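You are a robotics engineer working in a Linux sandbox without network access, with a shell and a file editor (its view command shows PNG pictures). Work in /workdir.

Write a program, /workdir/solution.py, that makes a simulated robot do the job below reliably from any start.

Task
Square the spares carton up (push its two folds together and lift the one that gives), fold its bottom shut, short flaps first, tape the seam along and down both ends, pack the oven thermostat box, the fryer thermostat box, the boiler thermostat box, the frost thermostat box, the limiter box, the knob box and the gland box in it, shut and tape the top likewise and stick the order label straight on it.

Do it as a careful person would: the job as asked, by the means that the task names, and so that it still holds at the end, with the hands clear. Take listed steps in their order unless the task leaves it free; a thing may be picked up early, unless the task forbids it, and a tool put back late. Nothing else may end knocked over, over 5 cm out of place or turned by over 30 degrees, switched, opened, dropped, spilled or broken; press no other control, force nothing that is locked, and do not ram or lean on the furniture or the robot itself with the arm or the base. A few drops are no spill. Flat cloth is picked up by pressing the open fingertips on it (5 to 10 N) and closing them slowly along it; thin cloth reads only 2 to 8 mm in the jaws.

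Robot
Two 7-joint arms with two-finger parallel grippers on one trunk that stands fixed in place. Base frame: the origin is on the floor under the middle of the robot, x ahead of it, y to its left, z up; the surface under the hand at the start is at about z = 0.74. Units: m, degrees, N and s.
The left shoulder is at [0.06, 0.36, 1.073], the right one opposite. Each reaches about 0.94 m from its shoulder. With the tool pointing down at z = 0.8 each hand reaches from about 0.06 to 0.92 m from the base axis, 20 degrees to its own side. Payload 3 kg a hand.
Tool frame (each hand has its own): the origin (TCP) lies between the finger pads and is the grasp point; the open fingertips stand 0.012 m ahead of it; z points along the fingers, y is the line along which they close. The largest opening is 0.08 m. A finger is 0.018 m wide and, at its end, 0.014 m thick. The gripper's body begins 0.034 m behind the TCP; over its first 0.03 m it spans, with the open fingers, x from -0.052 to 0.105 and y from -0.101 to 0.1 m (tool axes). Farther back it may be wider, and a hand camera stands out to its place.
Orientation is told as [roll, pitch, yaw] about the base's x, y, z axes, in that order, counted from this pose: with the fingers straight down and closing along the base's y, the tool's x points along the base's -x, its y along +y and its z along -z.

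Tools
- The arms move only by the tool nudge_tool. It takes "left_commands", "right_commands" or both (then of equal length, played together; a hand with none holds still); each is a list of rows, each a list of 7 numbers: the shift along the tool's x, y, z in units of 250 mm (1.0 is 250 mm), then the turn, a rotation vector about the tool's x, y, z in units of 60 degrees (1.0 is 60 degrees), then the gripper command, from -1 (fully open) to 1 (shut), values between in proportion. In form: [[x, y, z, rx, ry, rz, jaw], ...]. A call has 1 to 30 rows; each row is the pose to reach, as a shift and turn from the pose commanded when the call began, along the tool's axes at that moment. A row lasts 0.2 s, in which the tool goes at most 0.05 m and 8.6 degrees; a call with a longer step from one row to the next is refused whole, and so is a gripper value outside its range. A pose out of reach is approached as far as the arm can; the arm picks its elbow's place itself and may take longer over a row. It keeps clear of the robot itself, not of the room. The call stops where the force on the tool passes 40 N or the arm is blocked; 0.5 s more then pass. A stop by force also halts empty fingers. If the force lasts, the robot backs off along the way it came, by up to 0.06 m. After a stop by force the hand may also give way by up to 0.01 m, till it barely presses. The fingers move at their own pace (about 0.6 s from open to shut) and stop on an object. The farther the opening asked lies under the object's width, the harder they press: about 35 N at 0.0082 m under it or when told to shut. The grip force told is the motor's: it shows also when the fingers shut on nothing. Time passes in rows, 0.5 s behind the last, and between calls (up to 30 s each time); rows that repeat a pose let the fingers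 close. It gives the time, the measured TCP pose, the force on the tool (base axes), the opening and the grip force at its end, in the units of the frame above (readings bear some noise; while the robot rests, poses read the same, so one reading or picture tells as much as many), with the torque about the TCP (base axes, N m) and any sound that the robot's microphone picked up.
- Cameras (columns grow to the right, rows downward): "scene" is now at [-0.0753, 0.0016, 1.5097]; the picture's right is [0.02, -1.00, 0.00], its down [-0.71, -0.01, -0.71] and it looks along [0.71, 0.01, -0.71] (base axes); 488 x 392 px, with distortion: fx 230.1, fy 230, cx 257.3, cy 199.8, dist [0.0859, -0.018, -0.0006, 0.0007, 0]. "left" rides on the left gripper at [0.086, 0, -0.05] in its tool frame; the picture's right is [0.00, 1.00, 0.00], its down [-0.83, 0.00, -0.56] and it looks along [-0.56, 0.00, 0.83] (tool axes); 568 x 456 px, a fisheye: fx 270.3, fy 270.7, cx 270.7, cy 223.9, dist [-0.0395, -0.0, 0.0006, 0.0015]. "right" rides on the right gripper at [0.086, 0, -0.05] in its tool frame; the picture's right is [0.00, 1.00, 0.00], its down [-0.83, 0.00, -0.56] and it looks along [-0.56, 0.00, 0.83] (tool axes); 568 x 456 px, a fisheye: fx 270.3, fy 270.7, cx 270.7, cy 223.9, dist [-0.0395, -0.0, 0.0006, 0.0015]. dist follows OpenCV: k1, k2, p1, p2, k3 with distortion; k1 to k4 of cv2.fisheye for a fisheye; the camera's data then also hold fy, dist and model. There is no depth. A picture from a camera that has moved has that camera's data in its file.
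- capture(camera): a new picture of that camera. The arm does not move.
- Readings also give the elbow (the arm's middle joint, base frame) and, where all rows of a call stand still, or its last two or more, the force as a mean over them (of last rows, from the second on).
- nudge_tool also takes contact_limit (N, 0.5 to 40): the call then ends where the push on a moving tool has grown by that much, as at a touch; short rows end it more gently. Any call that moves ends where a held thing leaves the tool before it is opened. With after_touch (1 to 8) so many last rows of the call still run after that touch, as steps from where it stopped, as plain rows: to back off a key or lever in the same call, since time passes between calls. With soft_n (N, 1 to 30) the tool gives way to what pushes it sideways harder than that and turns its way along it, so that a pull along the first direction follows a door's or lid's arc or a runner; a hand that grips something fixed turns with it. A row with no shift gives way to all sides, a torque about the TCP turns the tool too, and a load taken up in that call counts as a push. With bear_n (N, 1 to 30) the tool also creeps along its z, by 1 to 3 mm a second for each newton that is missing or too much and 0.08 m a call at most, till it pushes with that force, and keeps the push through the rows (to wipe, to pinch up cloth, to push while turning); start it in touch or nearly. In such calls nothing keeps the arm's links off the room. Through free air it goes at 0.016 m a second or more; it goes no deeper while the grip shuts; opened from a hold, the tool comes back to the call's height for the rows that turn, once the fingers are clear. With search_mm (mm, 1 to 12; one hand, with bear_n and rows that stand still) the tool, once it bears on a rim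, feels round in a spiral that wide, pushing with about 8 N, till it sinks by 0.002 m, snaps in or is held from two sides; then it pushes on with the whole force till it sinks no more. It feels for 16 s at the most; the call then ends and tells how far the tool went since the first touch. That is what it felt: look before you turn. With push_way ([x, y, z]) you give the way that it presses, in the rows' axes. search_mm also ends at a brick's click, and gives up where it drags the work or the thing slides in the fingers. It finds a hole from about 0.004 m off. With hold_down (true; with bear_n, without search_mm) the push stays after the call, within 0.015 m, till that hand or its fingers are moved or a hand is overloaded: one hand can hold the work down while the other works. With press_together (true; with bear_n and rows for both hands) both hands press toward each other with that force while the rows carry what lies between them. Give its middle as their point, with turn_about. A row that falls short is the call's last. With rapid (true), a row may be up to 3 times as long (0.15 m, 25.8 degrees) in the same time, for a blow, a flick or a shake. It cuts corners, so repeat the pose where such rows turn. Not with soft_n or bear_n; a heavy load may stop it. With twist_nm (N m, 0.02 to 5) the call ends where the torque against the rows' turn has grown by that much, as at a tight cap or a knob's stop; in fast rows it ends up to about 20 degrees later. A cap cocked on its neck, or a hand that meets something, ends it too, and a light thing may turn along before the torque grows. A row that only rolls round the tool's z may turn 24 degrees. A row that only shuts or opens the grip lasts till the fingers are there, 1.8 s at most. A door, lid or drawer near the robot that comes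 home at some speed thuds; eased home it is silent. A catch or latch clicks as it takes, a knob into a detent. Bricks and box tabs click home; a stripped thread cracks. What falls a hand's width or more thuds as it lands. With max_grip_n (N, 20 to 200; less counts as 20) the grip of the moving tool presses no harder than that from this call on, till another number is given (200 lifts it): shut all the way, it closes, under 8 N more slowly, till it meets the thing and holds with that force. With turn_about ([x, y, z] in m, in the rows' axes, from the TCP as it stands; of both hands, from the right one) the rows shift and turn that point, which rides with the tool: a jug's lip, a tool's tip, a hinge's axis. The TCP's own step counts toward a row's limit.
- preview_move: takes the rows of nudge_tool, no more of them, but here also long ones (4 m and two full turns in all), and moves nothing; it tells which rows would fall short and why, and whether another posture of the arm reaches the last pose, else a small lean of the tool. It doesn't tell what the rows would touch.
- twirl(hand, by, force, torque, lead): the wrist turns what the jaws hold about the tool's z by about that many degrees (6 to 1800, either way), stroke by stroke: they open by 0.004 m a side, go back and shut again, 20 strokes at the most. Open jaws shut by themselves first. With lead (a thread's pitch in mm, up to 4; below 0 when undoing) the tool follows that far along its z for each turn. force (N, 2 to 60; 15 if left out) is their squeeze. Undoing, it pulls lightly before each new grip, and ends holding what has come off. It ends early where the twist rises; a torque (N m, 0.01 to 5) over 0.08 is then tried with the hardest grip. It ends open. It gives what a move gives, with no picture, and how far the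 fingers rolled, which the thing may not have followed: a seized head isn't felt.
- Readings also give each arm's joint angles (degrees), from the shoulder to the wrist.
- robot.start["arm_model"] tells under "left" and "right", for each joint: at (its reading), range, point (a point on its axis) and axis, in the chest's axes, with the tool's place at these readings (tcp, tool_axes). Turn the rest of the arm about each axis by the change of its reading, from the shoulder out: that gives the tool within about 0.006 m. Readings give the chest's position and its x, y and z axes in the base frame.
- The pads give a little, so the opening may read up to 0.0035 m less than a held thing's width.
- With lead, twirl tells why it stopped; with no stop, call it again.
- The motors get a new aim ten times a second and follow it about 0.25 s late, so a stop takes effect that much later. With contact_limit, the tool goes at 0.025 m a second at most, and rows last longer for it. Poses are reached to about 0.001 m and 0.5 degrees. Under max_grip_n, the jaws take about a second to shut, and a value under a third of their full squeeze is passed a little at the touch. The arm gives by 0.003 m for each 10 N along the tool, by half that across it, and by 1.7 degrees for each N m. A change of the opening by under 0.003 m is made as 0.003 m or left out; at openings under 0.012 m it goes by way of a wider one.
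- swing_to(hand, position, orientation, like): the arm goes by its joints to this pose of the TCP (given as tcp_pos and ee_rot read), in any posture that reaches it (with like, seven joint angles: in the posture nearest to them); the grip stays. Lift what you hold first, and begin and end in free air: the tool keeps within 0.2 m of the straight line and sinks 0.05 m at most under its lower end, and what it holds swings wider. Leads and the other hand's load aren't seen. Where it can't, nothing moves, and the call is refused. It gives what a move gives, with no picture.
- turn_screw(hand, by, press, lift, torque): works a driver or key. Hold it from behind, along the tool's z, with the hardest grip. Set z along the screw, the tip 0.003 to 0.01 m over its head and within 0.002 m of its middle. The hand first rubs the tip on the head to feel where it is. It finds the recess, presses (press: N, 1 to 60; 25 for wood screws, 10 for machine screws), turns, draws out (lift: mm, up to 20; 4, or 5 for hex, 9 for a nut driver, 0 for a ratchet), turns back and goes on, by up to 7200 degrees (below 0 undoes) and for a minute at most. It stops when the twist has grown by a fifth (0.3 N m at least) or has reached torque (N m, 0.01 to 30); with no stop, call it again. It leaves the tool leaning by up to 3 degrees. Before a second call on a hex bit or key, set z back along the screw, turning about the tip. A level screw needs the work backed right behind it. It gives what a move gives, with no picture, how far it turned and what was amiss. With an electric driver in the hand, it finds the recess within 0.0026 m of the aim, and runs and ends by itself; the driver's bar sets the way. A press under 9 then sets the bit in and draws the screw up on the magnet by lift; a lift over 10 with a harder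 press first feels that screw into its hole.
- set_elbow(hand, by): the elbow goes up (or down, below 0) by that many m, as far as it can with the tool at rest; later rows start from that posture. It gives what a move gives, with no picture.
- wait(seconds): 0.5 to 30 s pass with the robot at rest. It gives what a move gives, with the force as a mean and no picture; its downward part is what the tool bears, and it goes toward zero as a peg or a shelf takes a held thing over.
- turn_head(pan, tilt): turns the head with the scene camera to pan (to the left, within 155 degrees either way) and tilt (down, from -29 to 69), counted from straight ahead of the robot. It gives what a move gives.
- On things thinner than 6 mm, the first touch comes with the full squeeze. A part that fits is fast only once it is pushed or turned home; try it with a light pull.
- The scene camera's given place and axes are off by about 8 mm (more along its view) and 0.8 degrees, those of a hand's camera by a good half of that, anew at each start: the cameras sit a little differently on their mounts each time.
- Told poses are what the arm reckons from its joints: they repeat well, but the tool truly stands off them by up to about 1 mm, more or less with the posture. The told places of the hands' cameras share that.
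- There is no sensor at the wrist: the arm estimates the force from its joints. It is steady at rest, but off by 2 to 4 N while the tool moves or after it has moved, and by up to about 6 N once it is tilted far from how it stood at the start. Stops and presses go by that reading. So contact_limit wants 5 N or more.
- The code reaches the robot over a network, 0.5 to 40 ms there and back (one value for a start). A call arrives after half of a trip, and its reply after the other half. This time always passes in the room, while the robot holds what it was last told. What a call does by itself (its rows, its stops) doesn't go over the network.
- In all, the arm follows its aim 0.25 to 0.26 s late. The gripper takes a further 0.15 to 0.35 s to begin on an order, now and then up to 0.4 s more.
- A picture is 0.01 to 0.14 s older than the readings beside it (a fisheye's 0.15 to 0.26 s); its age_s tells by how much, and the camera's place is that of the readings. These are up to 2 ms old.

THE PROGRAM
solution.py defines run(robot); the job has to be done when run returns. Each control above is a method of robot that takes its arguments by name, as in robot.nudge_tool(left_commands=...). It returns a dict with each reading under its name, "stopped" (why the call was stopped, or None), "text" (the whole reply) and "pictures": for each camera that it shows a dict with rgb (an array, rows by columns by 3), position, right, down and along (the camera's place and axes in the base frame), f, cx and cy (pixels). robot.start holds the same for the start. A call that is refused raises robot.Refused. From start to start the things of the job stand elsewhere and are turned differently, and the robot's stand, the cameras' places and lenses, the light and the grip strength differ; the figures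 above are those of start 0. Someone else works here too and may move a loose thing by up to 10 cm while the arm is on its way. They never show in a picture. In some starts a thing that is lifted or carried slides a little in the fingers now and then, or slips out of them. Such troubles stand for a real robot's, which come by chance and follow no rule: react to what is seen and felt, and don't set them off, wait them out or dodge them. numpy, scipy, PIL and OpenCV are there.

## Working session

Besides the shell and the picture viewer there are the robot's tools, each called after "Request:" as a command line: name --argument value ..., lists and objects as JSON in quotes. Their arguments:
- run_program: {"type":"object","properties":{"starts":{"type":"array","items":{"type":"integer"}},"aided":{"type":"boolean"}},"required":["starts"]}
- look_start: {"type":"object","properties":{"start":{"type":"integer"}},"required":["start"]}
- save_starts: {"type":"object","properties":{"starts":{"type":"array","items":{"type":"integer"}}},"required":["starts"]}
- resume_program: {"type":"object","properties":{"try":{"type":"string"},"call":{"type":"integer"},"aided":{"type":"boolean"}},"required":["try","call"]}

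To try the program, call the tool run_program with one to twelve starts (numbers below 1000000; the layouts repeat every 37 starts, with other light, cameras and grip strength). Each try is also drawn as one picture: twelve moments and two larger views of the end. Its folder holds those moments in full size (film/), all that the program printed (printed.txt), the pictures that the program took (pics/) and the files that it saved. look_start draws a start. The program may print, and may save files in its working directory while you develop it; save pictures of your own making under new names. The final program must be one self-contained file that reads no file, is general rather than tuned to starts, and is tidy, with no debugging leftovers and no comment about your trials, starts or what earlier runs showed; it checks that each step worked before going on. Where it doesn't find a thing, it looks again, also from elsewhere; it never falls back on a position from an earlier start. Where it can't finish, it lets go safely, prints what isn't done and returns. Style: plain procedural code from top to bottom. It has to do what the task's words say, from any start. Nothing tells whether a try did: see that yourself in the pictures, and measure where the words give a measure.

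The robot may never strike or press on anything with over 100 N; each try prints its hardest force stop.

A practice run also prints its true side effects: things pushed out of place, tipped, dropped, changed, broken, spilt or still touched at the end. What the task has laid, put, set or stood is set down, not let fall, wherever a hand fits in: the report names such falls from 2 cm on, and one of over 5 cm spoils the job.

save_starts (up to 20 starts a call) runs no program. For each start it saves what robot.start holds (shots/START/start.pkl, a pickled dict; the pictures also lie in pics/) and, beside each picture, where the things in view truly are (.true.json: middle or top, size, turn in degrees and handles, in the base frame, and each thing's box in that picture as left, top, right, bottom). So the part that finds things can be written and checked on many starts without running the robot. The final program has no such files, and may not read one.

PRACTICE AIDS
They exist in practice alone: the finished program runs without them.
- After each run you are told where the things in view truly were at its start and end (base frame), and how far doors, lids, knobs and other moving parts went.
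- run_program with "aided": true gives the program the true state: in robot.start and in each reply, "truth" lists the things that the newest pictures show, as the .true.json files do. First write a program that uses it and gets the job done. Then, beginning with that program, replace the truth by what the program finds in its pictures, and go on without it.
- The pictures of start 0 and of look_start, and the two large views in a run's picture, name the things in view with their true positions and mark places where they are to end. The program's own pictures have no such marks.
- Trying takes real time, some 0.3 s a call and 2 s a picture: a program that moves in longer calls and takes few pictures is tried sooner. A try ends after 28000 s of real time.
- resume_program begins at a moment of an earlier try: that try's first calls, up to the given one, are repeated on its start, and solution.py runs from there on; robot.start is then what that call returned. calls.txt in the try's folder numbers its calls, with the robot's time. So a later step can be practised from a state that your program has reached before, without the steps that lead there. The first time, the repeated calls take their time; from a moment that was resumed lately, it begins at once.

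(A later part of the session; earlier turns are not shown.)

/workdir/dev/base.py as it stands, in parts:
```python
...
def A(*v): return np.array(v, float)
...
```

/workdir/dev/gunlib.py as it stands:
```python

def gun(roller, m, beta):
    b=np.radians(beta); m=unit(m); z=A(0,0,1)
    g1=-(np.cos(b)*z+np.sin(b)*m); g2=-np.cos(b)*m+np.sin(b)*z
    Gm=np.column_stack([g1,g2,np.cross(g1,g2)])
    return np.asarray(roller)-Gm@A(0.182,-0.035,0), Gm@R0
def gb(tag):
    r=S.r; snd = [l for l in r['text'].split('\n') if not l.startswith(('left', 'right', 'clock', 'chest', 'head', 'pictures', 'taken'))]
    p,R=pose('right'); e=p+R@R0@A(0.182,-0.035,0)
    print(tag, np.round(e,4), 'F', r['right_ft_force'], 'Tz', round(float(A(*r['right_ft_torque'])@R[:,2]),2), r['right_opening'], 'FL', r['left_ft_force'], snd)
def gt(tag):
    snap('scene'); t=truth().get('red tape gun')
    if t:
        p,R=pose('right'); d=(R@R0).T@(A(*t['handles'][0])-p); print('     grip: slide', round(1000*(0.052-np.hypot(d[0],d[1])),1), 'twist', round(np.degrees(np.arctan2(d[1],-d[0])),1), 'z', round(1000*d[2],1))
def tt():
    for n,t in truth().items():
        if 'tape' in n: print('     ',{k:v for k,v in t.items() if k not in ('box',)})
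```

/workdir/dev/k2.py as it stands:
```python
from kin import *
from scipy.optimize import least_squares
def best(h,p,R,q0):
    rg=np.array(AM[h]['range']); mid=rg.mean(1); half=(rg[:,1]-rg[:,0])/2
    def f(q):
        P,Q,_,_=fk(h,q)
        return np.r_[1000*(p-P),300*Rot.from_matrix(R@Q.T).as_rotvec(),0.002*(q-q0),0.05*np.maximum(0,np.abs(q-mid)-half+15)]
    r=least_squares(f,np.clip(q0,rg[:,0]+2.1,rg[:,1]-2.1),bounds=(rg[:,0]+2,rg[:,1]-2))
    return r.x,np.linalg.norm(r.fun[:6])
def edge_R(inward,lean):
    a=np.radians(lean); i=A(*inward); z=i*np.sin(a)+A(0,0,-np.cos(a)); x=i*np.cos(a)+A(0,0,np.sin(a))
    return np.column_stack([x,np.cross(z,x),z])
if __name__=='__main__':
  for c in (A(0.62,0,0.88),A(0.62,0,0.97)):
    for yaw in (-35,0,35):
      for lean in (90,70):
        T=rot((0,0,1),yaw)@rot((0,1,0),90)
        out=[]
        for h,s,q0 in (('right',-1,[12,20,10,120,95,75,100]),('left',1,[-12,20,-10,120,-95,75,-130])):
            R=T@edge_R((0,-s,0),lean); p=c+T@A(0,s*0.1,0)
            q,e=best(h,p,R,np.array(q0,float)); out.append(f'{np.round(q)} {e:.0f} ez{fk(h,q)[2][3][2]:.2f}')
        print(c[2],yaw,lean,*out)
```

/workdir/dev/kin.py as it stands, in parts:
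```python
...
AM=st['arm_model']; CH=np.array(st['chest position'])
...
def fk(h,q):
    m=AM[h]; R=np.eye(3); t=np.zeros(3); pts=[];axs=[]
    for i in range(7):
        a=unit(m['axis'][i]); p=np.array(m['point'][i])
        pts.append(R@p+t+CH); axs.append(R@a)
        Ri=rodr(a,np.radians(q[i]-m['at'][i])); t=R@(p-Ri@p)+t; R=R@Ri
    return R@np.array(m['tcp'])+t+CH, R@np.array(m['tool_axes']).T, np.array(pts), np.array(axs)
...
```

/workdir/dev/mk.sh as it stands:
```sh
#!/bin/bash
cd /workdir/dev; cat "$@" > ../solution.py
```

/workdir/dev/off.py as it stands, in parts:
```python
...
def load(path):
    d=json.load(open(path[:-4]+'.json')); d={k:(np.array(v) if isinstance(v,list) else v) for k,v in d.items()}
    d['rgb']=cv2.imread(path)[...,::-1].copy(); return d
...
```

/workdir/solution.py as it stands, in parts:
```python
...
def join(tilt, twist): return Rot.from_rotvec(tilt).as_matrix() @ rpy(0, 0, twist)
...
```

View /workdir/view/a.png

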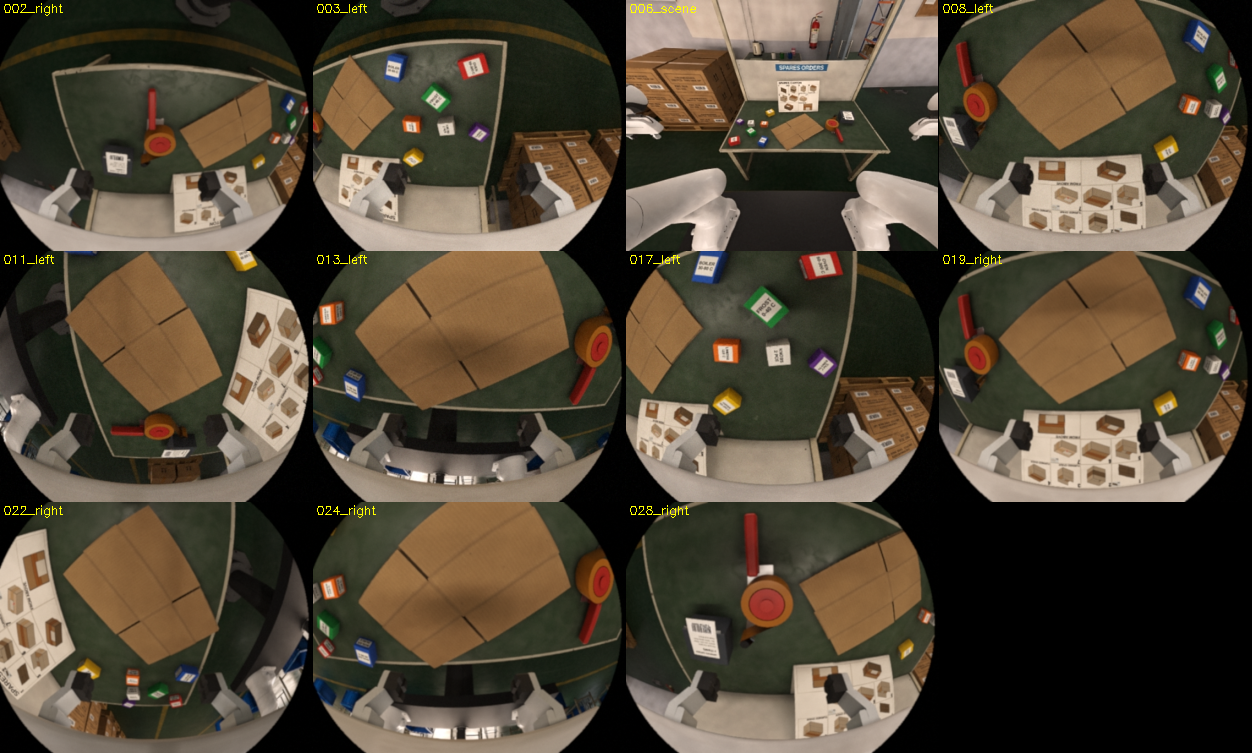

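```bash
cd /workdir/dev; cat > k3.py <<'EOF'
from k2 import *
def posture(h,p,R,q0,margin=25):
    rg=np.array(AM[h]['range']); mid=rg.mean(1); half=(rg[:,1]-rg[:,0])/2
    def f(q):
        P,Q,_,_=fk(h,q)
        return np.r_[1000*(p-P),300*Rot.from_matrix(R@Q.T).as_rotvec(),0.01*q[2],0.05*np.maximum(0,np.abs(q-mid)-half+margin)]
    r=least_squares(f,np.clip(q0,rg[:,0]+2.1,rg[:,1]-2.1),bounds=(rg[:,0]+2,rg[:,1]-2))
    return r.x,np.linalg.norm(r.fun[:6])
if __name__=='__main__':
  for L,Rr,yaw in (((.55,.11),(.79,-.23),-55),((.74,.28),(.61,-.11),-108),((.63,.32),(.75,-.07),-72),((.64,.19),(.64,-.22),-90),((.69,.22),(.57,-.18),-107)):
    u=A(np.cos(np.radians(yaw)),np.sin(np.radians(yaw)),0)
    for h,p,i in (('left',L,u),('right',Rr,-u)):
        o=[]
        for q7 in (100,-190):
            q,e=posture(h,A(*p,0.757),edge_R(i,11),A(0,30,0,110,0,50,q7)); o.append(f'{np.round(q).astype(int)} {e:.0f} el{np.round(fk(h,q)[2][3],2)}')
        print(yaw,h,*o)
EOF
python3 k3.py
```

```text
-55 left [ 68  42 -36 124  73  27  99] 0 el[0.2  0.14 1.26] [  -1   37   22  128  -36   10 -185] 0 el[0.31 0.34 1.28]
-55 right [ 8 63  0 65 12 57 56] 0 el[ 0.38 -0.31  1.14] [   3   55   -3   97  -90  -13 -207] 199 el[ 0.37 -0.35  1.19]
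-108 left [ 5 51  0 89 16 44 65] 0 el[0.36 0.33 1.21] [ -37   60   43  108  -90   27 -207] 153 el[0.34 0.5  1.18]
-108 right [ 43  41 -17 114  48  25  95] 0 el[ 0.27 -0.2   1.26] [ -33   64   55  112  -71   40 -189] 0 el[ 0.35 -0.47  1.17]
-72 left [  4  36   0 121  29  21  85] 0 el[0.31 0.34 1.28] [ -69   85   72  116  -89   62 -207] 1 el[0.25 0.63 1.07]
-72 right [21 61  0 70 15 49 83] 0 el[ 0.36 -0.25  1.15] [ -27   82   66   92  -90   55 -207] 122 el[ 0.38 -0.44  1.08]
-90 left [ 16  39   0 114  25  26  84] 0 el[0.31 0.29 1.27] [ -52   85   72  112  -90   62 -207] 31 el[0.32 0.56 1.07]
-90 right [ 13  38   0 115  25  26  81] 0 el[ 0.31 -0.3   1.27] [ -55   83   70  114  -90   60 -207] 40 el[ 0.31 -0.57  1.08]
-107 left [ 11  45   0 101  19  37  69] 0 el[0.34 0.31 1.24] [ -42   67   56  112  -90   41 -207] 119 el[0.33 0.52 1.15]
-107 right [ 22  33   0 128  36  15  94] 0 el[ 0.28 -0.27  1.29] [ -47   62   58  123  -77   38 -190] 0 el[ 0.32 -0.53  1.18]
```

```bash
cd /workdir/dev; cat > k4.py <<'EOF'
from k3 import *
exec(open('gunlib.py').read())
import json,glob
m=A(-1,0,0)
for T in (0.929,0.847):
  for W in ((0.63,-0.08),(0.63,0.0),(0.63,0.08),(0.66,0.1)):
    o=[]
    for x,z,b in ((0.124+0.03,-0.055,3),(-0.149,0,101),(-0.137,-0.055,101),(-0.137,-0.055,90),(-0.137,-0.055,36)):
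        p,R=gun(A(W[0]+x,W[1],T+z),m,b); q,e=posture('right',p,R,A(-10,10,30,140,110,80,-b),15); o.append(f'{np.round(q).astype(int)}{e:.0f}')
    print(T,W,*o)
EOF
python3 k4.py | tr -s ' '; cd ..; python3 - <<'EOF'
import json,glob,numpy as np
for s in range(37):
    j=json.load(open(glob.glob(f'shots/{s}/pics/*scene.true.json')[0])); j=j if isinstance(j,list) else j.get('things',j)
    T={t['name']:t for t in j}
    c=T.get('spares carton inside'); y=np.radians(c['yaw']); u=np.array([np.cos(y),np.sin(y)]); n=np.array([-u[1],u[0]])
    m=np.array(c['top'][:2])+0.045*n+0.085*u; W=np.array([0.63,np.clip(m[1]-0.03,-0.08,0.08)])
    B=np.array([t['centre'][:2] for k,t in T.items() if k.endswith(' box') and not k.startswith('goal')])
    d=np.linalg.norm(B-W,axis=1)
    print(s,int((d<0.225).sum()),int((d<0.2).sum()),int((np.linalg.norm(B-[0.06,0.36],axis=1)>0.79).sum()),end=' | ')
EOF
```

```text
0.929 (0.63, -0.08) [ 6 51 0 67 93 85 59]0 [ 17 3 1 169 108 87 -93]0 [ 15 19 1 162 106 90 -102]0 [ 15 10 1 165 107 88 -85]0 [ 13 -7 0 155 101 83 -4]0
0.929 (0.63, 0.0) [13 55 0 61 96 78 61]0 [ 33 7 1 163 124 84 -92]0 [ 32 20 0 157 122 89 -99]0 [ 32 12 0 159 122 86 -83]0 [ 26 -3 0 150 112 76 -5]0
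0.929 (0.63, 0.08) [19 62 0 48 97 72 65]0 [ 47 12 0 154 136 79 -91]0 [ 44 23 0 149 134 85 -95]0 [ 44 16 0 151 134 81 -81]0 [ 37 3 0 142 121 70 -6]0
0.929 (0.66, 0.1) [ 6 91 89 27 1 56 86]15 [ 46 15 0 148 134 78 -89]0 [ 44 26 0 143 133 82 -93]0 [ 44 20 0 145 133 79 -79]0 [ 37 8 0 135 121 69 -5]0
0.847 (0.63, -0.08) [ 6 59 0 64 93 85 54]0 [ 16 25 1 160 106 91 -106]0 [ 16 38 0 152 105 93 -111]0 [ 16 30 0 156 106 92 -96]0 [ 13 8 0 152 102 86 -16]0
0.847 (0.63, 0.0) [13 63 0 58 97 79 56]0 [ 33 26 0 156 123 91 -103]0 [ 31 38 0 148 121 93 -107]0 [ 31 31 0 152 121 91 -92]0 [ 25 11 0 148 114 81 -16]0
0.847 (0.63, 0.08) [19 71 0 43 98 73 61]0 [ 45 28 0 148 135 87 -98]0 [ 43 39 0 142 133 91 -102]0 [ 43 33 0 145 133 88 -88]0 [ 36 15 0 140 123 76 -15]0
0.847 (0.66, 0.1) [ 6 97 90 27 1 56 80]20 [ 44 30 0 142 134 85 -96]0 [ 43 41 0 136 133 88 -99]0 [ 43 35 0 139 133 86 -85]0 [ 36 19 0 133 123 74 -13]0
0 0 0 1 | 1 1 0 2 | 2 0 0 0 | 3 1 1 0 | 4 1 1 1 | 5 0 0 3 | 6 0 0 2 | 7 0 0 3 | 8 0 0 0 | 9 0 0 2 | 10 1 1 2 | 11 0 0 2 | 12 0 0 3 | 13 0 0 1 | 14 0 0 2 | 15 0 0 2 | 16 1 0 1 | 17 0 0 1 | 18 0 0 2 | 19 0 0 1 | 20 0 0 1 | 21 0 0 1 | 22 0 0 1 | 23 0 0 1 | 24 0 0 2 | 25 0 0 2 | 26 0 0 2 | 27 0 0 1 | 28 0 0 1 | 29 0 0 2 | 30 0 0 0 | 31 0 0 2 | 32 0 0 0 | 33 1 0 1 | 34 0 0 2 | 35 1 0 3 | 36 0 0 0 | 
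```

```bash
cd /workdir/dev
cat > core.py <<'EOF'
import cv2
import numpy as np
from scipy.optimize import least_squares
from scipy.spatial.transform import Rotation as Rot

X, Y, Z = np.eye(3)
DOWN = np.diag([-1.0, 1.0, -1.0])  # tool axes with the fingers down, closing along y
SIDE = {'left': 1, 'right': -1}
TABLE = 0.74


class Trouble(Exception):
    """A step did not work and cannot be put right."""


class S:
    """What the robot last told and was last told."""
    robot = reply = None
    aim, jaw, heard = {}, {}, ''


# ---------------------------------------------------------------- geometry

def A(*v):
    return np.array(v, float)


def unit(v):
    return np.asarray(v, float) / np.linalg.norm(v)


def sin(deg):
    return np.sin(np.radians(deg))


def cos(deg):
    return np.cos(np.radians(deg))


def way(azimuth):
    return A(cos(azimuth), sin(azimuth), 0)


def azimuth(v):
    return np.degrees(np.arctan2(v[1], v[0]))


def near(angle, ref, period=360):
    """The equivalent of angle that lies nearest to ref."""
    return ref + (angle - ref + period / 2) % period - period / 2


def rot(axis, deg):
    return Rot.from_rotvec(unit(axis) * np.radians(deg)).as_matrix()


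def at(p, z):
    return A(p[0], p[1], z)


def upright(yaw):
    """Tool axes with the fingers straight down; the camera looks toward this azimuth."""
    return rot(Z, yaw) @ DOWN


def leaning(inward, lean):
    """Tool axes with the fingers lean degrees from straight down toward inward, camera on top."""
    z, x = inward * sin(lean) - Z * cos(lean), inward * cos(lean) + Z * sin(lean)
    return np.column_stack([x, np.cross(z, x), z])


def touching(point, R, across=0.009, along=0.0):
    """The pose that puts an edge or corner of the fingertips on point."""
    return point - R @ A(across, along, 0.012), R


def split(R):
    """Tilt (a rotation vector) and twist (degrees) of a hand."""
    axis = np.cross(-Z, R[:, 2])
    size = np.linalg.norm(axis)
    tilt = axis / size * np.arctan2(size, -R[2, 2]) if size > 1e-9 else np.zeros(3)
    return tilt, azimuth((Rot.from_rotvec(-tilt).as_matrix() @ R @ DOWN)[:, 0])


# ---------------------------------------------------------------- arms

def pose(hand):
    turn = Rot.from_euler('xyz', S.reply[hand + '_ee_rot'], degrees=True).as_matrix()
    return A(*S.reply[hand + '_tcp_pos']), turn @ DOWN


def lag(hand):
    """How far the tool is held back from where it was sent."""
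    return S.aim[hand][0] - pose(hand)[0]


def opening(hand):
    return S.reply[hand + '_opening']


def begin(robot):
    S.robot, S.reply = robot, robot.start
    for hand in SIDE:
        S.aim[hand], S.jaw[hand] = pose(hand), opening(hand)


def play(paths, jaws=None, **options):
    """Run a list of poses (and an opening, or a list of them) per hand. True if they ran to their end."""
    count = len(next(iter(paths.values())))
    widths = {hand: np.broadcast_to((jaws or {}).get(hand, S.jaw[hand]), count) for hand in paths}
    wide = any(Rot.from_matrix(S.aim[hand][1].T @ R).magnitude() > 2.6 for hand in paths for _, R in paths[hand])
    size = 20 if wide else 30
    for first in range(0, count, size):
        part, rows = slice(first, first + size), {}
        for hand, path in paths.items():
            p0, R0 = S.aim[hand]
            rows[hand + '_commands'] = [
                [*(R0.T @ (p - p0) / 0.25).tolist(), *(Rot.from_matrix(R0.T @ R).as_rotvec(degrees=True) / 60).tolist(),
                 float(np.clip(1 - width / 0.04, -1, 1))] for (p, R), width in zip(path[part], widths[hand][part])]
            S.jaw[hand] = widths[hand][part][-1]
        S.reply = S.robot.nudge_tool(**rows, **options)
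        lines = S.reply['text'].split('\n')
        S.heard += ''.join(line for line in lines if line.startswith('heard'))
        short = [hand for hand in paths if any(hand + ' hand out' in line for line in lines)]
        for hand, path in paths.items():
            S.aim[hand] = pose(hand) if S.reply['stopped'] or hand in short else path[part][-1]
        if S.reply['stopped'] or short:
            print('   !!', S.reply['stopped'], [l[:200] for l in lines if ' hand out' in l])  #DEV
            return False
    return True


def go(step=0.04, turn=8, jaws=None, hold=0, options=None, **targets):
    """Move one or both hands through a pose or a list of poses, by step m and turn degrees a row."""
    targets = {hand: t if isinstance(t, list) else [t] for hand, t in targets.items()}
    paths = {hand: [S.aim[hand]] for hand in targets}
    for leg in zip(*targets.values()):
        legs, rows = {}, 1
        for hand, (p1, R1) in zip(targets, leg):
            p0, R0 = paths[hand][-1]
            (t0, w0), (t1, w1) = split(R0), split(R1)
            w0, w1 = near(w0, -20 * SIDE[hand]), near(w1, -20 * SIDE[hand])
            legs[hand] = np.r_[p0, t0, w0], np.r_[p1, t1, w1]
            rows = max(rows, np.linalg.norm(p1 - p0) / step, (np.degrees(np.linalg.norm(t1 - t0)) + abs(w1 - w0)) / turn)
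        for hand, (a, b) in legs.items():
            for v in np.linspace(a, b, int(np.ceil(rows - 1e-6)) + 1)[1:]:
                paths[hand].append((v[:3], Rot.from_rotvec(v[3:6]).as_matrix() @ upright(v[6])))
    return play({hand: path[1:] + path[-1:] * hold for hand, path in paths.items()}, jaws, **(options or {}))


def both(poses, jaw=None, **how):
    """Move both hands through poses(hand)."""
    return go(left=poses('left'), right=poses('right'), jaws=None if jaw is None else dict.fromkeys(SIDE, jaw), **how)


def shifted(hand, by):
    return S.aim[hand][0] + by, S.aim[hand][1]


def shift(hand, by, **how):
    return go(**{hand: shifted(hand, by)}, **how)


def grip(hand, width, rows=3, **options):
    return play({hand: [S.aim[hand]] * rows}, {hand: width}, **options)


def need(fact, otherwise):
    if not fact:
        raise Trouble(otherwise)


def reach(hand, joints):
    """The tool's pose at these joint angles."""
    model = S.robot.start['arm_model'][hand]
    turns = Rot.from_rotvec(np.radians(joints - A(*model['at']))[:, None] * np.array(model['axis'])).as_matrix()
    R, p = np.eye(3), np.zeros(3)
    for turn, point in zip(turns, np.array(model['point'])):
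        R, p = R @ turn, p + R @ (point - turn @ point)
    return R @ model['tcp'] + p + S.robot.start['chest position'], R @ np.array(model['tool_axes']).T


def posture(hand, p, R):
    """Joint angles for a pose with the elbow up and clear of the joints' ends, or None."""
    low, high = np.array(S.robot.start['arm_model'][hand]['range']).T
    side, (tilt, twist) = SIDE[hand], split(R)
    bearing = -side * azimuth(p - A(0.06, side * 0.36, 0))
    guess = A(bearing, 25, 0, 110, -side * np.degrees(tilt[0]), 55, bearing + side * near(twist, -side * 55))

    def error(q):
        p1, R1 = reach(hand, q)
        cramped = np.maximum(0, 20 - np.minimum(q - low, high - q))
        return np.r_[1000 * (p - p1), 300 * Rot.from_matrix(R @ R1.T).as_rotvec(), 0.01 * q[2], 0.03 * cramped]

    found = least_squares(error, np.clip(guess, low + 4, high - 4), bounds=(low + 3, high - 3), max_nfev=40)
    return found.x if np.linalg.norm(found.fun[:6]) < 1 else None


def settle(hand):
    """Bring the arm back to its usual posture if its elbow has wandered."""
    p, R = S.aim[hand]
    joints = posture(hand, p, R)
    if joints is not None and np.abs(joints - S.reply[hand + '_joint angles']).max() > 35:
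        print('   settle', hand, np.round(S.reply[hand + '_joint angles']), np.round(joints))  #DEV
        S.reply = S.robot.swing_to(hand=hand, position=p.tolist(), like=joints.tolist(),
                                   orientation=Rot.from_matrix(R @ DOWN).as_euler('xyz', degrees=True).tolist())
        S.aim[hand] = pose(hand) if S.reply['stopped'] else (p, R)


def picture(camera):
    reply = S.robot.capture(camera=camera)
    record(camera, reply)  #DEV
    return reply['pictures'][camera]

EOF
cat > aid.py <<'EOF'

import pickle
LOG, TRUE, TAG = [], {}, ['']
def record(camera, reply):
    t = reply.get('truth') or []
    if isinstance(t, dict): t = t.get('things', t)
    TRUE.update({x['name']: x for x in t})
    LOG.append({'cam': camera, 'tag': TAG[0], 'pic': reply['pictures'][camera], 'truth': t, 'pose': {h: pose(h) for h in SIDE}, 'open': {h: opening(h) for h in SIDE}})
def dump(): pickle.dump(LOG, open('log.pkl', 'wb'))
def mm(v): return '[' + ' '.join(f'{1000 * x:.0f}' for x in v) + ']'
def qq(): return 'qL' + str(np.round(S.reply['left_joint angles']).astype(int)).replace('  ', ' ') + ' qR' + str(np.round(S.reply['right_joint angles']).astype(int)).replace('  ', ' ')
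def angles():
    a = {''.join(w[0] for w in n[14:].split()): t['now'] for n, t in TRUE.items() if n.startswith('spares carton') and 'now' in t}
    a['th'] = a.get('lw') or a.get('rw') or 180 - a.get('bw', 180)
    return a
def st(tag, which='', shoot=True):
    if shoot: TRUE.clear(); TAG[0] = tag; picture('scene')
    g = lambda v: '[' + ' '.join(f'{x:.0f}' for x in v) + ']'
    a = angles(); c = TRUE.get('spares carton inside', {}); f = TRUE.get('spares carton', {})
    print(tag, 'F', g(S.reply['left_ft_force']), g(S.reply['right_ft_force']), 'lag', mm(lag('left')), mm(lag('right')), f"th={a['th']:.0f}",
          ' '.join(f'{k}={a[k]:.0f}' for k in ([n + which + 'f' for n in 'lrfb'] if which else []) if k in a), mm(c.get('top', [])), c.get('yaw'), 'tilt', f.get('tilt'), S.heard.replace('heard: ', ' '))
    S.heard = ''
def true_flat():
    c = TRUE['spares carton inside']; u = way(c['yaw'])
    return at(A(*c['top']) + 0.045 * np.cross(Z, u) + 0.085 * u, 0), c['yaw']
def true_carton():
    c = TRUE['spares carton inside']; up = 1 if c['top'][2] > 0.85 else -1; u = way(c['yaw']); n = up * np.cross(Z, u); th = angles()['th'] or 90
    return at(A(*c['top']) - 0.085 * n + 0.085 * (cos(th) * u + sin(th) * n), 0), c['yaw'], th
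EOF
cat > job.py <<'EOF'

# ---------------------------------------------------------------- the carton

LONG, WIDE, CARD = 0.120, 0.085, 0.004  # half the inside length and width; thickness
BOTTOM_UP, TOP_UP = 0.929, 0.847  # height of the shut upper face, either way up


def inward(hand):
    return -SIDE[hand] * Y


def stand_back(spot):
    """Both hands rise and go to the sides of the spot, looking at it."""
    def path(hand):
        p, R = S.aim[hand]
        rest = at(spot, 1.0) - 0.33 * inward(hand)
        high = max(p[2], 1.0)
        return [(at(p, high), R), (at(rest, high), leaning(inward(hand), 78)), (rest, leaning(inward(hand), 78))]
    both(path, jaw=0.08)
    for hand in SIDE:
        settle(hand)


def clasp(axis, most):
    """Close both hands in along the axis (left to right) until they press firmly on what is between them."""
    for _ in range(int(most / 0.002)):
        if (lag('left') - lag('right')) @ axis > 0.008:
            return True
        both(lambda hand: shifted(hand, SIDE[hand] * 0.002 * axis), hold=1)
    return False


def carry(legs, step=0.012, turn=4):
    """Move both hands as one body; a leg is the place of their middle and their turn from now."""
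    middle = (S.aim['left'][0] + S.aim['right'][0]) / 2
    return both(lambda hand: [(p + T @ (S.aim[hand][0] - middle), T @ S.aim[hand][1]) for p, T in legs], step=step, turn=turn)


def square_up(middle, yaw, spot):
    """Push the folds together, lift the right one, open the tube to its stop and stand it bottom up."""
    u = way(yaw)
    corner = at(middle, TABLE + CARD) + 0.035 * u

    def fingers(opened, rocked, down, leans, push):
        left = corner + (2 * LONG - down) * (-u * cos(rocked) + Z * sin(rocked)) + min(down, CARD) * (-u * sin(rocked) - Z * cos(rocked))
        right = corner + 2 * WIDE * (u * cos(opened - rocked) + Z * sin(opened - rocked))
        squeeze = unit(right - left) * push
        return {'left': touching(left + squeeze, leaning(u, leans[0])), 'right': touching(right - squeeze, leaning(-u, leans[1]))}

    def at_folds(push, z):
        return lambda hand: (fingers(2, 0, 0, (11, 11), push)[hand][0] + z * Z, leaning(SIDE[hand] * u, 11))

    both(at_folds(-0.015, 0.12), jaw=0.03)
    for hand in SIDE:
        settle(hand)
    print(qq())  #DEV
    both(lambda hand: [at_folds(-0.008, 0.02)(hand), at_folds(-0.008, 0)(hand)], step=0.02, hold=1)
    both(at_folds(0.01, 0), step=0.004, hold=1)
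    st('push')  #DEV
    stages = [fingers(*stage) for stage in (
        (8, 0, 0, (11, 11), 0.01), (20, 0, 0, (11, 11), 0.01), (30, 3, 0, (11, 11), 0.004), (40, 10, 0, (15, 11), 0.003),
        (50, 16, 0, (20, 15), 0.002), (60, 22, 0, (27, 20), 0.001), (75, 32, 0, (40, 25), 0), (90, 43, 0, (56, 30), 0),
        (105, 54, 0.025, (68, 38), 0), (118, 63, 0.055, (77, 45), 0), (128, 69, 0.075, (82, 52), 0), (135, 72, 0.081, (82, 60), 0))]
    for part in (stages[:4], stages[4:8], stages[8:]):
        both(lambda hand: [stage[hand] for stage in part], step=0.008, turn=4)
        st('open'); print(TRUE.get('spares carton', {}).get('centre'), qq())  #DEV
    need(clasp(u, 0.02), 'the carton did not open between the hands')
    st('clasp')  #DEV
    held = (S.aim['left'][0] + S.aim['right'][0]) / 2
    straight, over = rot(Z, -90 - yaw), at(spot, 0.975) - 0.04 * X
    carry([(at(held, 0.95), np.eye(3)), (over, straight)])
    st('lifted'); print(qq())  #DEV
    carry([(over, rot(Y, roll)) for roll in (30, 60, 90)])
    st('rolled'); print(qq())  #DEV
    carry([(at(over, 0.895), np.eye(3))])
    st('down')  #DEV
    both(lambda hand: shifted(hand, -0.04 * inward(hand)), step=0.005)
    both(lambda hand: shifted(hand, -0.03 * inward(hand) + 0.04 * Z), step=0.01)
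    st('free', 't')  #DEV
EOF
cat > main.py <<'EOF'

def run(robot):
    begin(robot)
    go(left=(A(0.45, 0.45, 1.1), DOWN), right=(A(0.45, -0.45, 1.1), DOWN)); picture('scene')
    middle, yaw = true_flat(); spot = A(0.63, np.clip(middle[1] - 0.03, -0.08, 0.08), 0)
    square_up(middle - 0.018 * np.cross(Z, way(yaw)), yaw, spot)
    stand_back(spot); st('end', 't'); print(true_carton(), qq())
EOF
./mk.sh core.py aid.py job.py main.py; python3 -c "import ast;ast.parse(open('../solution.py').read())"
```

```text
(no output)
```

Request:
run_program --starts '[5]' --aided true

```text
start 5: the program crashed; ended at 28 s after 22 calls; force stops 2, the hardest at 41 N; side effects: sp carton is still touched; sp carton back is still touched; sp carton left is still touched; picture: runs/047_start5/film.png
truly, at the start (base frame, m): spares carton middle [0.635, 0.07, 0.742], turned -90.0 degrees; oven thermostat box middle [0.53, 0.245, 0.76], turned -113.0 degrees; spares carton inside top [0.59, 0.07, 0.828], turned -90.0 degrees; fryer thermostat box middle [0.645, 0.265, 0.76], turned -93.0 degrees; boiler thermostat box middle [0.841, 0.105, 0.76], turned 126.0 degrees; frost thermostat box middle [0.593, 0.42, 0.76], turned 90.0 degrees; limiter box middle [0.909, 0.337, 0.758], turned 97.0 degrees; knob box middle [0.897, 0.27, 0.761], turned -177.0 degrees; gland box middle [0.822, 0.192, 0.755], turned 82.0 degrees; order label middle [0.675, -0.485, 0.815], turned -90.0 degrees; spares carton back bottom flap middle [0.541, -0.1, 0.752], turned to 0.0 degrees (shut 90.0, open 0.0); spares carton back wall middle [0.635, -0.1, 0.752], turned to 178.0 degrees (shut 90.0, open 0.0); spares carton front bottom flap middle [0.541, 0.07, 0.742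], turned to 0.0 degrees (shut 90.0, open 0.0); spares carton back top flap middle [0.729, -0.1, 0.752], turned to 0.0 degrees (shut 90.0, open 0.0); red tape gun middle [0.654, -0.325, 0.769], turned 0.0 degrees; spares carton left bottom flap middle [0.545, 0.105, 0.749], turned to 0.0 degrees (shut 90.0, open 0.0)
truly, at the end (base frame, m): spares carton middle [0.637, 0.067, 0.903], turned -90.0 degrees; oven thermostat box middle [0.53, 0.245, 0.76], turned -113.0 degrees; spares carton inside top [0.592, -0.009, 0.944], turned -90.0 degrees; fryer thermostat box middle [0.645, 0.265, 0.76], turned -93.0 degrees; boiler thermostat box middle [0.841, 0.105, 0.76], turned 126.0 degrees; frost thermostat box middle [0.593, 0.42, 0.76], turned 90.0 degrees; limiter box middle [0.909, 0.337, 0.758], turned 97.0 degrees; knob box middle [0.897, 0.27, 0.761], turned -177.0 degrees; gland box middle [0.822, 0.192, 0.755], turned 82.0 degrees; order label middle [0.675, -0.485, 0.815], turned -90.0 degrees; spares carton front bottom flap middle [0.543, 0.067, 0.904], turned to 0.0 degrees (shut 90.0, open 0.0); spares carton right wall middle [0.637, -0.067, 0.836], turned to 89.6 degrees (shut 90.0, open 0.0); spares carton front top flap middle [0.731, 0.067, 0.903], turned to 0.0 degrees (shut 90.0, open 0.0); spares carton right bottom flap middle [0.547, -0.067, 0.837], turned to -0.0 degrees (shut 90.0, open 0.0); spares carton back wall middle [0.637, -0.086, 0.984], turned to 90.4 degrees (shut 90.0, open 0.0); spares carton left wall middle [0.637, 0.048, 1.051], turned to 89.6 degrees (shut 90.0, open 0.0)
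truly, parts that move: spares carton back bottom flap turns from 90 (shut) to 0 (open) degrees: 0 at the start, 0 to 0 on the way, 0 at the end; spares carton back wall turns from 90 (shut) to 0 (open) degrees: 178 at the start, 90.1 to 178 on the way, 90.4 at the end; spares carton front bottom flap turns from 90 (shut) to 0 (open) degrees: 0 at the start, 0 to 0 on the way, 0 at the end; spares carton back top flap turns from 90 (shut) to 0 (open) degrees: 0 at the start, 0 to 0 on the way, 0 at the end; spares carton left bottom flap turns from 90 (shut) to 0 (open) degrees: 0 at the start, 0 to 0 on the way, 0 at the end; spares carton left wall turns from 90 (shut) to 0 (open) degrees: 2 at the start, 2 to 89.9 on the way, 89.6 at the end; spares carton left top flap turns from 90 (shut) to 0 (open) degrees: 0 at the start, 0 to 0 on the way, 0 at the end; spares carton right bottom flap turns from 90 (shut) to 0 (open) degrees: -0 at the start, -0 to -0 on the way, -0 at the end
qL[ 4 21  8 123 14 34 91] qR[ 13 19 -3 124 20 37 84]
   !! stopped in row 8 (left hand): the force on the tool passed its limit at 40 N (the readings are from after the stop); the commanded pose is now the measured one []
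push F [-1 18 1] [-0 -17 2] lag [-1 -9 -0] [-2 9 -1] th=2  [591 70 829] -90.0 tilt 0 
open F [-2 7 -2] [-1 -7 2] lag [-1 -2 0] [-1 3 -1] th=40  [591 53 848] -90.0 tilt 10 
[0.636, 0.068, 0.763] qL[ 2 32 12 122 19 25 85] qR[ 16 25 -2 122 22 32 85]
open F [-2 0 -2] [-1 -2 -2] lag [0 -1 -0] [-0 0 -0] th=90  [590 -20 887] -90.0 tilt 43 
[0.635, 0.039, 0.824] qL[-27 30 40 120 59 44 50] qR[ 5 22  9 122 45 38 66]
   !! stopped in row 7 (left hand): the force on the tool passed its limit at 41 N (the readings are from after the stop); the commanded pose is now the measured one []
open F [-2 -1 -3] [-1 -1 -2] lag [0 0 0] [0 0 0] th=68  [597 15 964] -92.0 tilt 48 
[0.641, 0.079, 0.905] qL[-29 34 43 118 66 49 45] qR[ 1 23 11 121 52 41 60]
Traceback (most recent call last):
  File "solution.py", line 327, in run
    square_up(middle - 0.018 * np.cross(Z, way(yaw)), yaw, spot)
    ~~~~~~~~~^^^^^^^^^^^^^^^^^^^^^^^^^^^^^^^^^^^^^^^^^^^^^^^^^^^
  File "solution.py", line 309, in square_up
    need(clasp(u, 0.02), 'the carton did not open between the hands')
    ~~~~^^^^^^^^^^^^^^^^^^^^^^^^^^^^^^^^^^^^^^^^^^^^^^^^^^^^^^^^^^^^^
  File "solution.py", line 170, in need
    raise Trouble(otherwise)
<run_path>.Trouble: the carton did not open between the hands
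```

View /workdir/runs/047_start5/film.png

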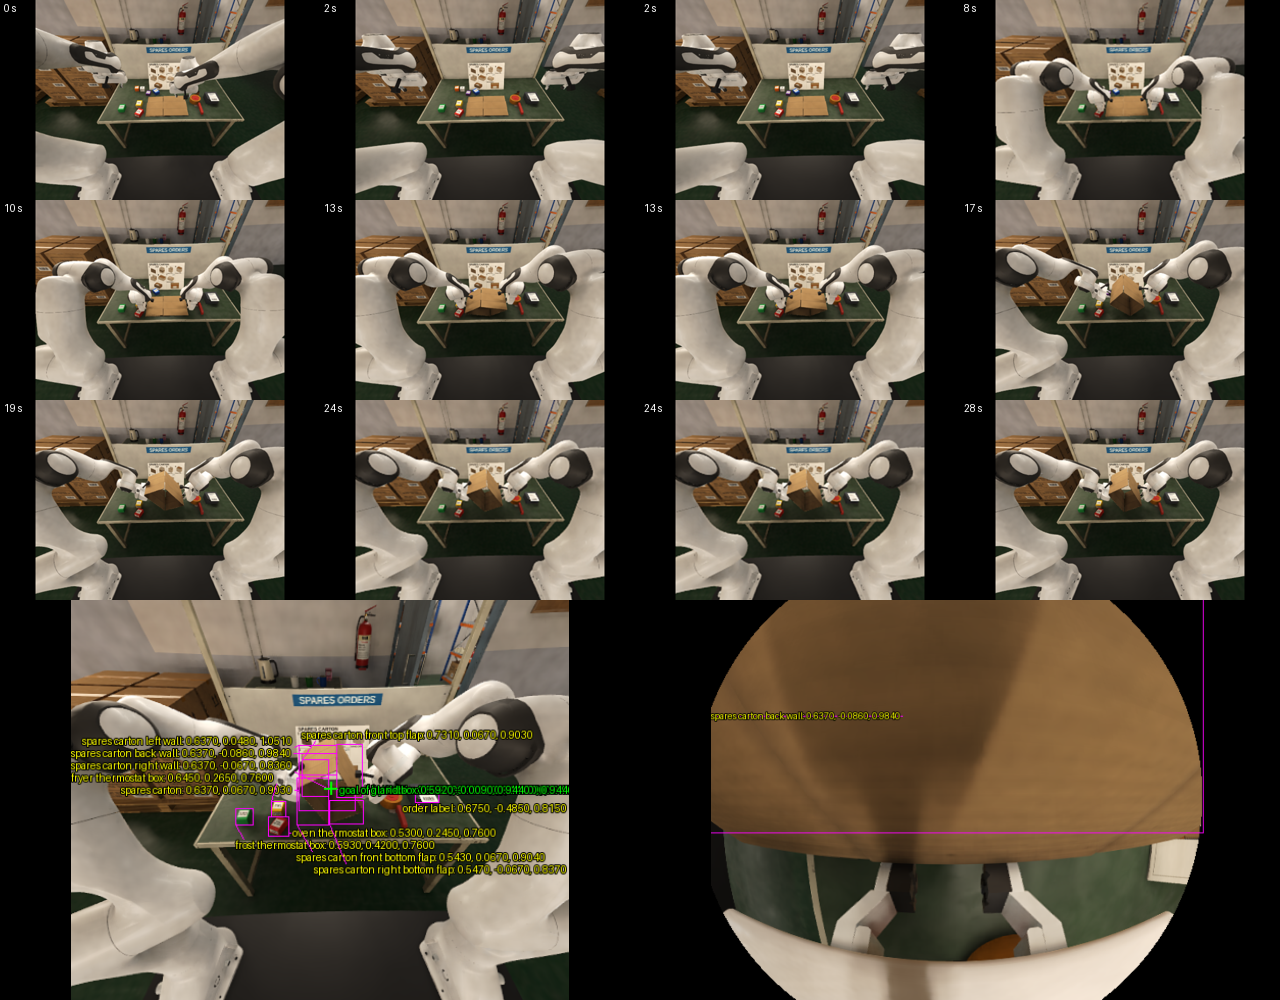

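```bash
cd /workdir; cat runs/047_start5/calls.txt | head -14; grep -h "lw=" runs/0{08,09,10,11,12,13,14,15}_start5/printed.txt | cut -c1-110 | tail -32
```

```text
1 2.4 s nudge_tool
2 2.4 s capture
3 5.5 s nudge_tool
4 7.8 s nudge_tool
5 9.5 s nudge_tool
6 9.5 s capture
7 13.1 s nudge_tool
8 13.1 s capture
9 17.0 s nudge_tool
10 17.0 s capture
11 18.8 s nudge_tool
12 18.9 s capture
13 19.8 s nudge_tool
14 20.7 s nudge_tool
       carton=[0.635, 0.047, 0.8] y-90.0 t29 bw=105.6 in=[0.59, 0.005, 0.876] y-90.0 lbf=0.0 ltf=0.0 lw=74.4 r
       carton=[0.635, 0.048, 0.796] y-90.0 t27 bw=110.5 in=[0.59, 0.009, 0.873] y-90.0 lbf=0.0 ltf=0.0 lw=69.5
110  [-1.0 0.7 -1.1] [-0.7 -2.9 2.3] lw=111.0 [0.59, -0.029, 0.886] -90.0
120  [-3.8 3.1 -1.1] [-3.6 -3.2 2.3] lw=121.5 [0.59, -0.035, 0.887] -90.0
130  [-2.0 0.7 -0.3] [-1.5 -3.3 2.1] lw=132.0 [0.59, -0.038, 0.888] -90.0
140  [-2.0 17.5 -3.1] [-1.4 -22.1 0.5] lw=135.0 [0.592, -0.033, 0.888] -90.0
130  [-1.8 -0.2 -1.7] [-0.6 -0.8 -0.1] lw=131.1 None None
120  [-2.7 -1.8 -2.4] [-2.0 -0.4 -2.4] lw=120.7 None None
110  [-1.4 -0.7 -0.6] [-0.9 -1.5 -1.0] lw=110.7 None None
100  [-1.5 -0.6 -1.5] [-1.9 -0.5 -2.1] lw=100.0 None None
90  [-0.9 -1.1 -1.5] [-1.4 -1.0 -1.2] lw=89.9 None None
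80  [-1.5 0.0 -0.9] [-0.5 -0.1 -0.8] lw=79.7 [0.589, 0.0, 0.878] -90.0
70  [-1.1 -1.2 -1.3] [-1.3 0.1 -1.6] lw=69.5 [0.59, 0.009, 0.873] -90.0
110  [-1.0 0.7 -1.1] [-0.7 -2.9 2.3] lw=111.0 [0.59, -0.029, 0.886] -90.0
120  [-3.8 3.1 -1.1] [-3.6 -3.2 2.3] lw=121.5 [0.59, -0.035, 0.887] -90.0
130  [-2.0 0.7 -0.3] [-1.5 -3.3 2.1] lw=132.0 [0.59, -0.038, 0.888] -90.0
115  [-2.9 0.0 -1.6] [-0.6 -0.3 -1.1] lw=113.4 [0.59, -0.039, 0.889] -90.0
100  [-3.3 -1.0 -1.8] [-1.8 0.6 -1.4] lw=56.0 [0.59, -0.04, 0.879] -90.0
95  [-2.4 0.7 -1.4] [-1.6 0.0 -1.5] lw=45.3 [0.59, -0.027, 0.87] -90.0
93  [-1.7 -1.2 -1.4] [-1.6 -0.6 -1.4] lw=45.2 [0.59, -0.02, 0.854] -90.0
relL  [-1.4 -3.7 -1.3] [-1.6 -0.6 -1.4] lw=45.2 [0.59, -0.016, 0.851] -90.0
relL  [-2.0 -1.3 -3.0] [-1.8 -0.5 -1.4] lw=47.7 None None
relR  [-1.9 -1.3 -3.2] [-1.2 0.3 -0.6] lw=47.9 None None
relR  [-1.9 -1.3 -3.2] [-1.9 0.4 -1.3] lw=47.9 None None
relR  [-1.8 -1.4 -3.2] [-1.4 -0.4 0.0] lw=47.9 None None
relR  [-2.0 -1.4 -3.1] [-1.8 1.3 -1.1] lw=47.9 None None
relR  [-2.0 -1.4 -3.2] [-2.2 -0.3 -0.2] lw=47.9 None None
relR  [-2.7 -1.5 -3.1] [-1.5 -0.3 -1.4] lw=47.9 None None
wait  [-2.8 -1.5 -3.0] [-1.3 -0.6 -1.3] lw=47.9 None None
       gun=[0.517, -0.059, 1.0] y45.0 t0 bbf=0.0 bw=178.0 fbf=0.0 in=[0.59, 0.07, 0.828] y-90.0 lw=2.0 rbf=-0.
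       gun=[0.515, -0.061, 0.987] y45.0 t17 bbf=0.0 fbf=0.0 in=[0.59, 0.07, 0.828] y-90.0 lbf=0.0 ltf=0.0 lw=2
       gun=[0.515, -0.061, 0.986] y45.0 t18 bbf=0.0 ftf=0.0 in=[0.59, 0.07, 0.828] y-90.0 lbf=0.0 ltf=0.0 lw=2
```

```bash
cd /workdir/dev; cat > main.py <<'EOF'

def run(robot):
    begin(robot); u = -Y
    for k in range(4):
        both(lambda hand: shifted(hand, SIDE[hand] * 0.002 * u), hold=1); st(f'in{k}'); print(angles()['th'])
    for k in range(6):
        both(lambda hand: shifted(hand, -SIDE[hand] * 0.005 * u), hold=1); st(f'out{k}'); print(angles()['th'])
    for k in range(5):
        both(lambda hand: shifted(hand, SIDE[hand] * 0.0065 * u), hold=1); st(f'in{k}'); print(angles()['th'])
EOF
./mk.sh core.py aid.py job.py main.py
```

```text
(no output)
```

Request:
resume_program --try "047_start5" --call 10 --aided true

```text
start 5: the program ran to its end; ended at 33 s after 30 calls; force stops 1, the hardest at 40 N; side effects: sp carton is still touched; sp carton right is still touched; sp carton back is still touched; sp carton left is still touched; picture: runs/048_start5/film.png
truly, at the start (base frame, m): spares carton middle [0.635, 0.07, 0.742], turned -90.0 degrees; oven thermostat box middle [0.53, 0.245, 0.76], turned -113.0 degrees; spares carton inside top [0.59, 0.07, 0.828], turned -90.0 degrees; fryer thermostat box middle [0.645, 0.265, 0.76], turned -93.0 degrees; boiler thermostat box middle [0.841, 0.105, 0.76], turned 126.0 degrees; frost thermostat box middle [0.593, 0.42, 0.76], turned 90.0 degrees; limiter box middle [0.909, 0.337, 0.758], turned 97.0 degrees; knob box middle [0.897, 0.27, 0.761], turned -177.0 degrees; gland box middle [0.822, 0.192, 0.755], turned 82.0 degrees; order label middle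 [0.675, -0.485, 0.815], turned -90.0 degrees; spares carton back bottom flap middle [0.541, -0.1, 0.752], turned to 0.0 degrees (shut 90.0, open 0.0); spares carton back wall middle [0.635, -0.1, 0.752], turned to 178.0 degrees (shut 90.0, open 0.0); spares carton front bottom flap middle [0.541, 0.07, 0.742], turned to 0.0 degrees (shut 90.0, open 0.0); spares carton back top flap middle [0.729, -0.1, 0.752], turned to 0.0 degrees (shut 90.0, open 0.0); red tape gun middle [0.654, -0.325, 0.769], turned 0.0 degrees; spares carton left bottom flap middle [0.545, 0.105, 0.749], turned to 0.0 degrees (shut 90.0, open 0.0)
truly, at the end (base frame, m): spares carton middle [0.635, 0.036, 0.825], turned -90.0 degrees; oven thermostat box middle [0.53, 0.245, 0.76], turned -113.0 degrees; spares carton inside top [0.591, -0.025, 0.887], turned -90.0 degrees; fryer thermostat box middle [0.645, 0.265, 0.76], turned -93.0 degrees; boiler thermostat box middle [0.841, 0.105, 0.76], turned 126.0 degrees; frost thermostat box middle [0.593, 0.42, 0.76], turned 90.0 degrees; limiter box middle [0.909, 0.337, 0.758], turned 97.0 degrees; knob box middle [0.897, 0.27, 0.761], turned -177.0 degrees; gland box middle [0.822, 0.192, 0.755], turned 82.0 degrees; order label middle [0.675, -0.485, 0.815], turned -90.0 degrees; spares carton left wall middle [0.635, 0.067, 0.977], turned to 94.5 degrees (shut 90.0, open 0.0); spares carton right wall middle [0.635, -0.107, 0.807], turned to 94.5 degrees (shut 90.0, open 0.0); spares carton left bottom flap middle [0.546, 0.067, 0.977], turned to 0.0 degrees (shut 90.0, open 0.0); spares carton right bottom flap middle [0.545, -0.107, 0.806], turned to -0.0 degrees (shut 90.0, open 0.0); spares carton back wall middle [0.635, -0.075,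 0.958], turned to 85.5 degrees (shut 90.0, open 0.0); spares carton left top flap middle [0.725, 0.067, 0.977], turned to 0.0 degrees (shut 90.0, open 0.0)
truly, parts that move: spares carton back bottom flap turns from 90 (shut) to 0 (open) degrees: 0 at the start, 0 to 0 on the way, 0 at the end; spares carton back wall turns from 90 (shut) to 0 (open) degrees: 178 at the start, 85.5 to 178 on the way, 85.5 at the end; spares carton front bottom flap turns from 90 (shut) to 0 (open) degrees: 0 at the start, 0 to 0 on the way, 0 at the end; spares carton back top flap turns from 90 (shut) to 0 (open) degrees: 0 at the start, 0 to 0 on the way, 0 at the end; spares carton left bottom flap turns from 90 (shut) to 0 (open) degrees: 0 at the start, 0 to 0 on the way, 0 at the end; spares carton left wall turns from 90 (shut) to 0 (open) degrees: 2 at the start, 2 to 94.5 on the way, 94.5 at the end; spares carton left top flap turns from 90 (shut) to 0 (open) degrees: 0 at the start, 0 to 0 on the way, 0 at the end; spares carton right wall turns from 90 (shut) to 0 (open) degrees: 89.9 at the start, 70.5 to 94.5 on the way, 94.5 at the end
in0 F [-2 0 -2] [-1 -2 -0] lag [-0 -1 -0] [-0 0 0] th=91  [591 -21 887] -90.0 tilt 43 
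91.0
in1 F [-3 4 0] [-2 -4 2] lag [-0 -2 -1] [0 2 -1] th=92  [591 -22 887] -90.0 tilt 44 
91.6
in2 F [-2 6 3] [-1 -5 3] lag [-0 -3 -2] [0 3 -2] th=92  [591 -22 887] -90.0 tilt 44 
92.5
in3 F [-4 10 6] [-3 -7 5] lag [-0 -4 -3] [-0 3 -3] th=93  [591 -24 887] -90.0 tilt 44 
93.4
out0 F [-1 4 1] [-1 -3 1] lag [-0 -1 -1] [-1 1 -1] th=92  [591 -22 887] -90.0 tilt 44 
91.6
out1 F [-1 -0 -2] [-2 -1 -2] lag [1 1 1] [0 -0 1] th=88  [590 -19 888] -90.0 tilt 42 
88.5
out2 F [-3 -1 -2] [-1 -2 -1] lag [0 0 0] [0 0 1] th=84  [590 -14 893] -90.0 tilt 41 
84.0
out3 F [-2 0 -2] [-1 -1 -2] lag [1 0 0] [1 -1 1] th=80  [590 -9 898] -90.0 tilt 39 
79.6
out4 F [-0 1 -1] [-1 -1 -2] lag [0 0 0] [0 0 1] th=75  [590 -4 903] -90.0 tilt 37 
74.8
out5 F [-1 -1 0] [-1 -1 -1] lag [0 1 0] [0 -1 0] th=70  [590 1 907] -90.0 tilt 35 
70.5
in0 F [-1 -1 -0] [-2 -1 -1] lag [0 0 0] [-0 -1 0] th=76  [590 -6 901] -90.0 tilt 38 
76.5
in1 F [-1 0 -0] [-1 -1 -2] lag [0 0 1] [0 0 0] th=82  [590 -12 895] -90.0 tilt 40 
82.2
in2 F [-3 3 -2] [-1 -2 -2] lag [1 0 1] [-0 1 0] th=88  [590 -18 889] -90.0 tilt 42 
87.7
in3 F [-3 4 1] [-1 -5 1] lag [-0 -2 -1] [-0 1 -1] th=92  [591 -22 887] -90.0 tilt 44 
91.9
in4 F [-5 10 8] [-3 -8 7] lag [-0 -5 -4] [-0 4 -4] th=94  [591 -25 887] -90.0 tilt 44 
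94.5
```

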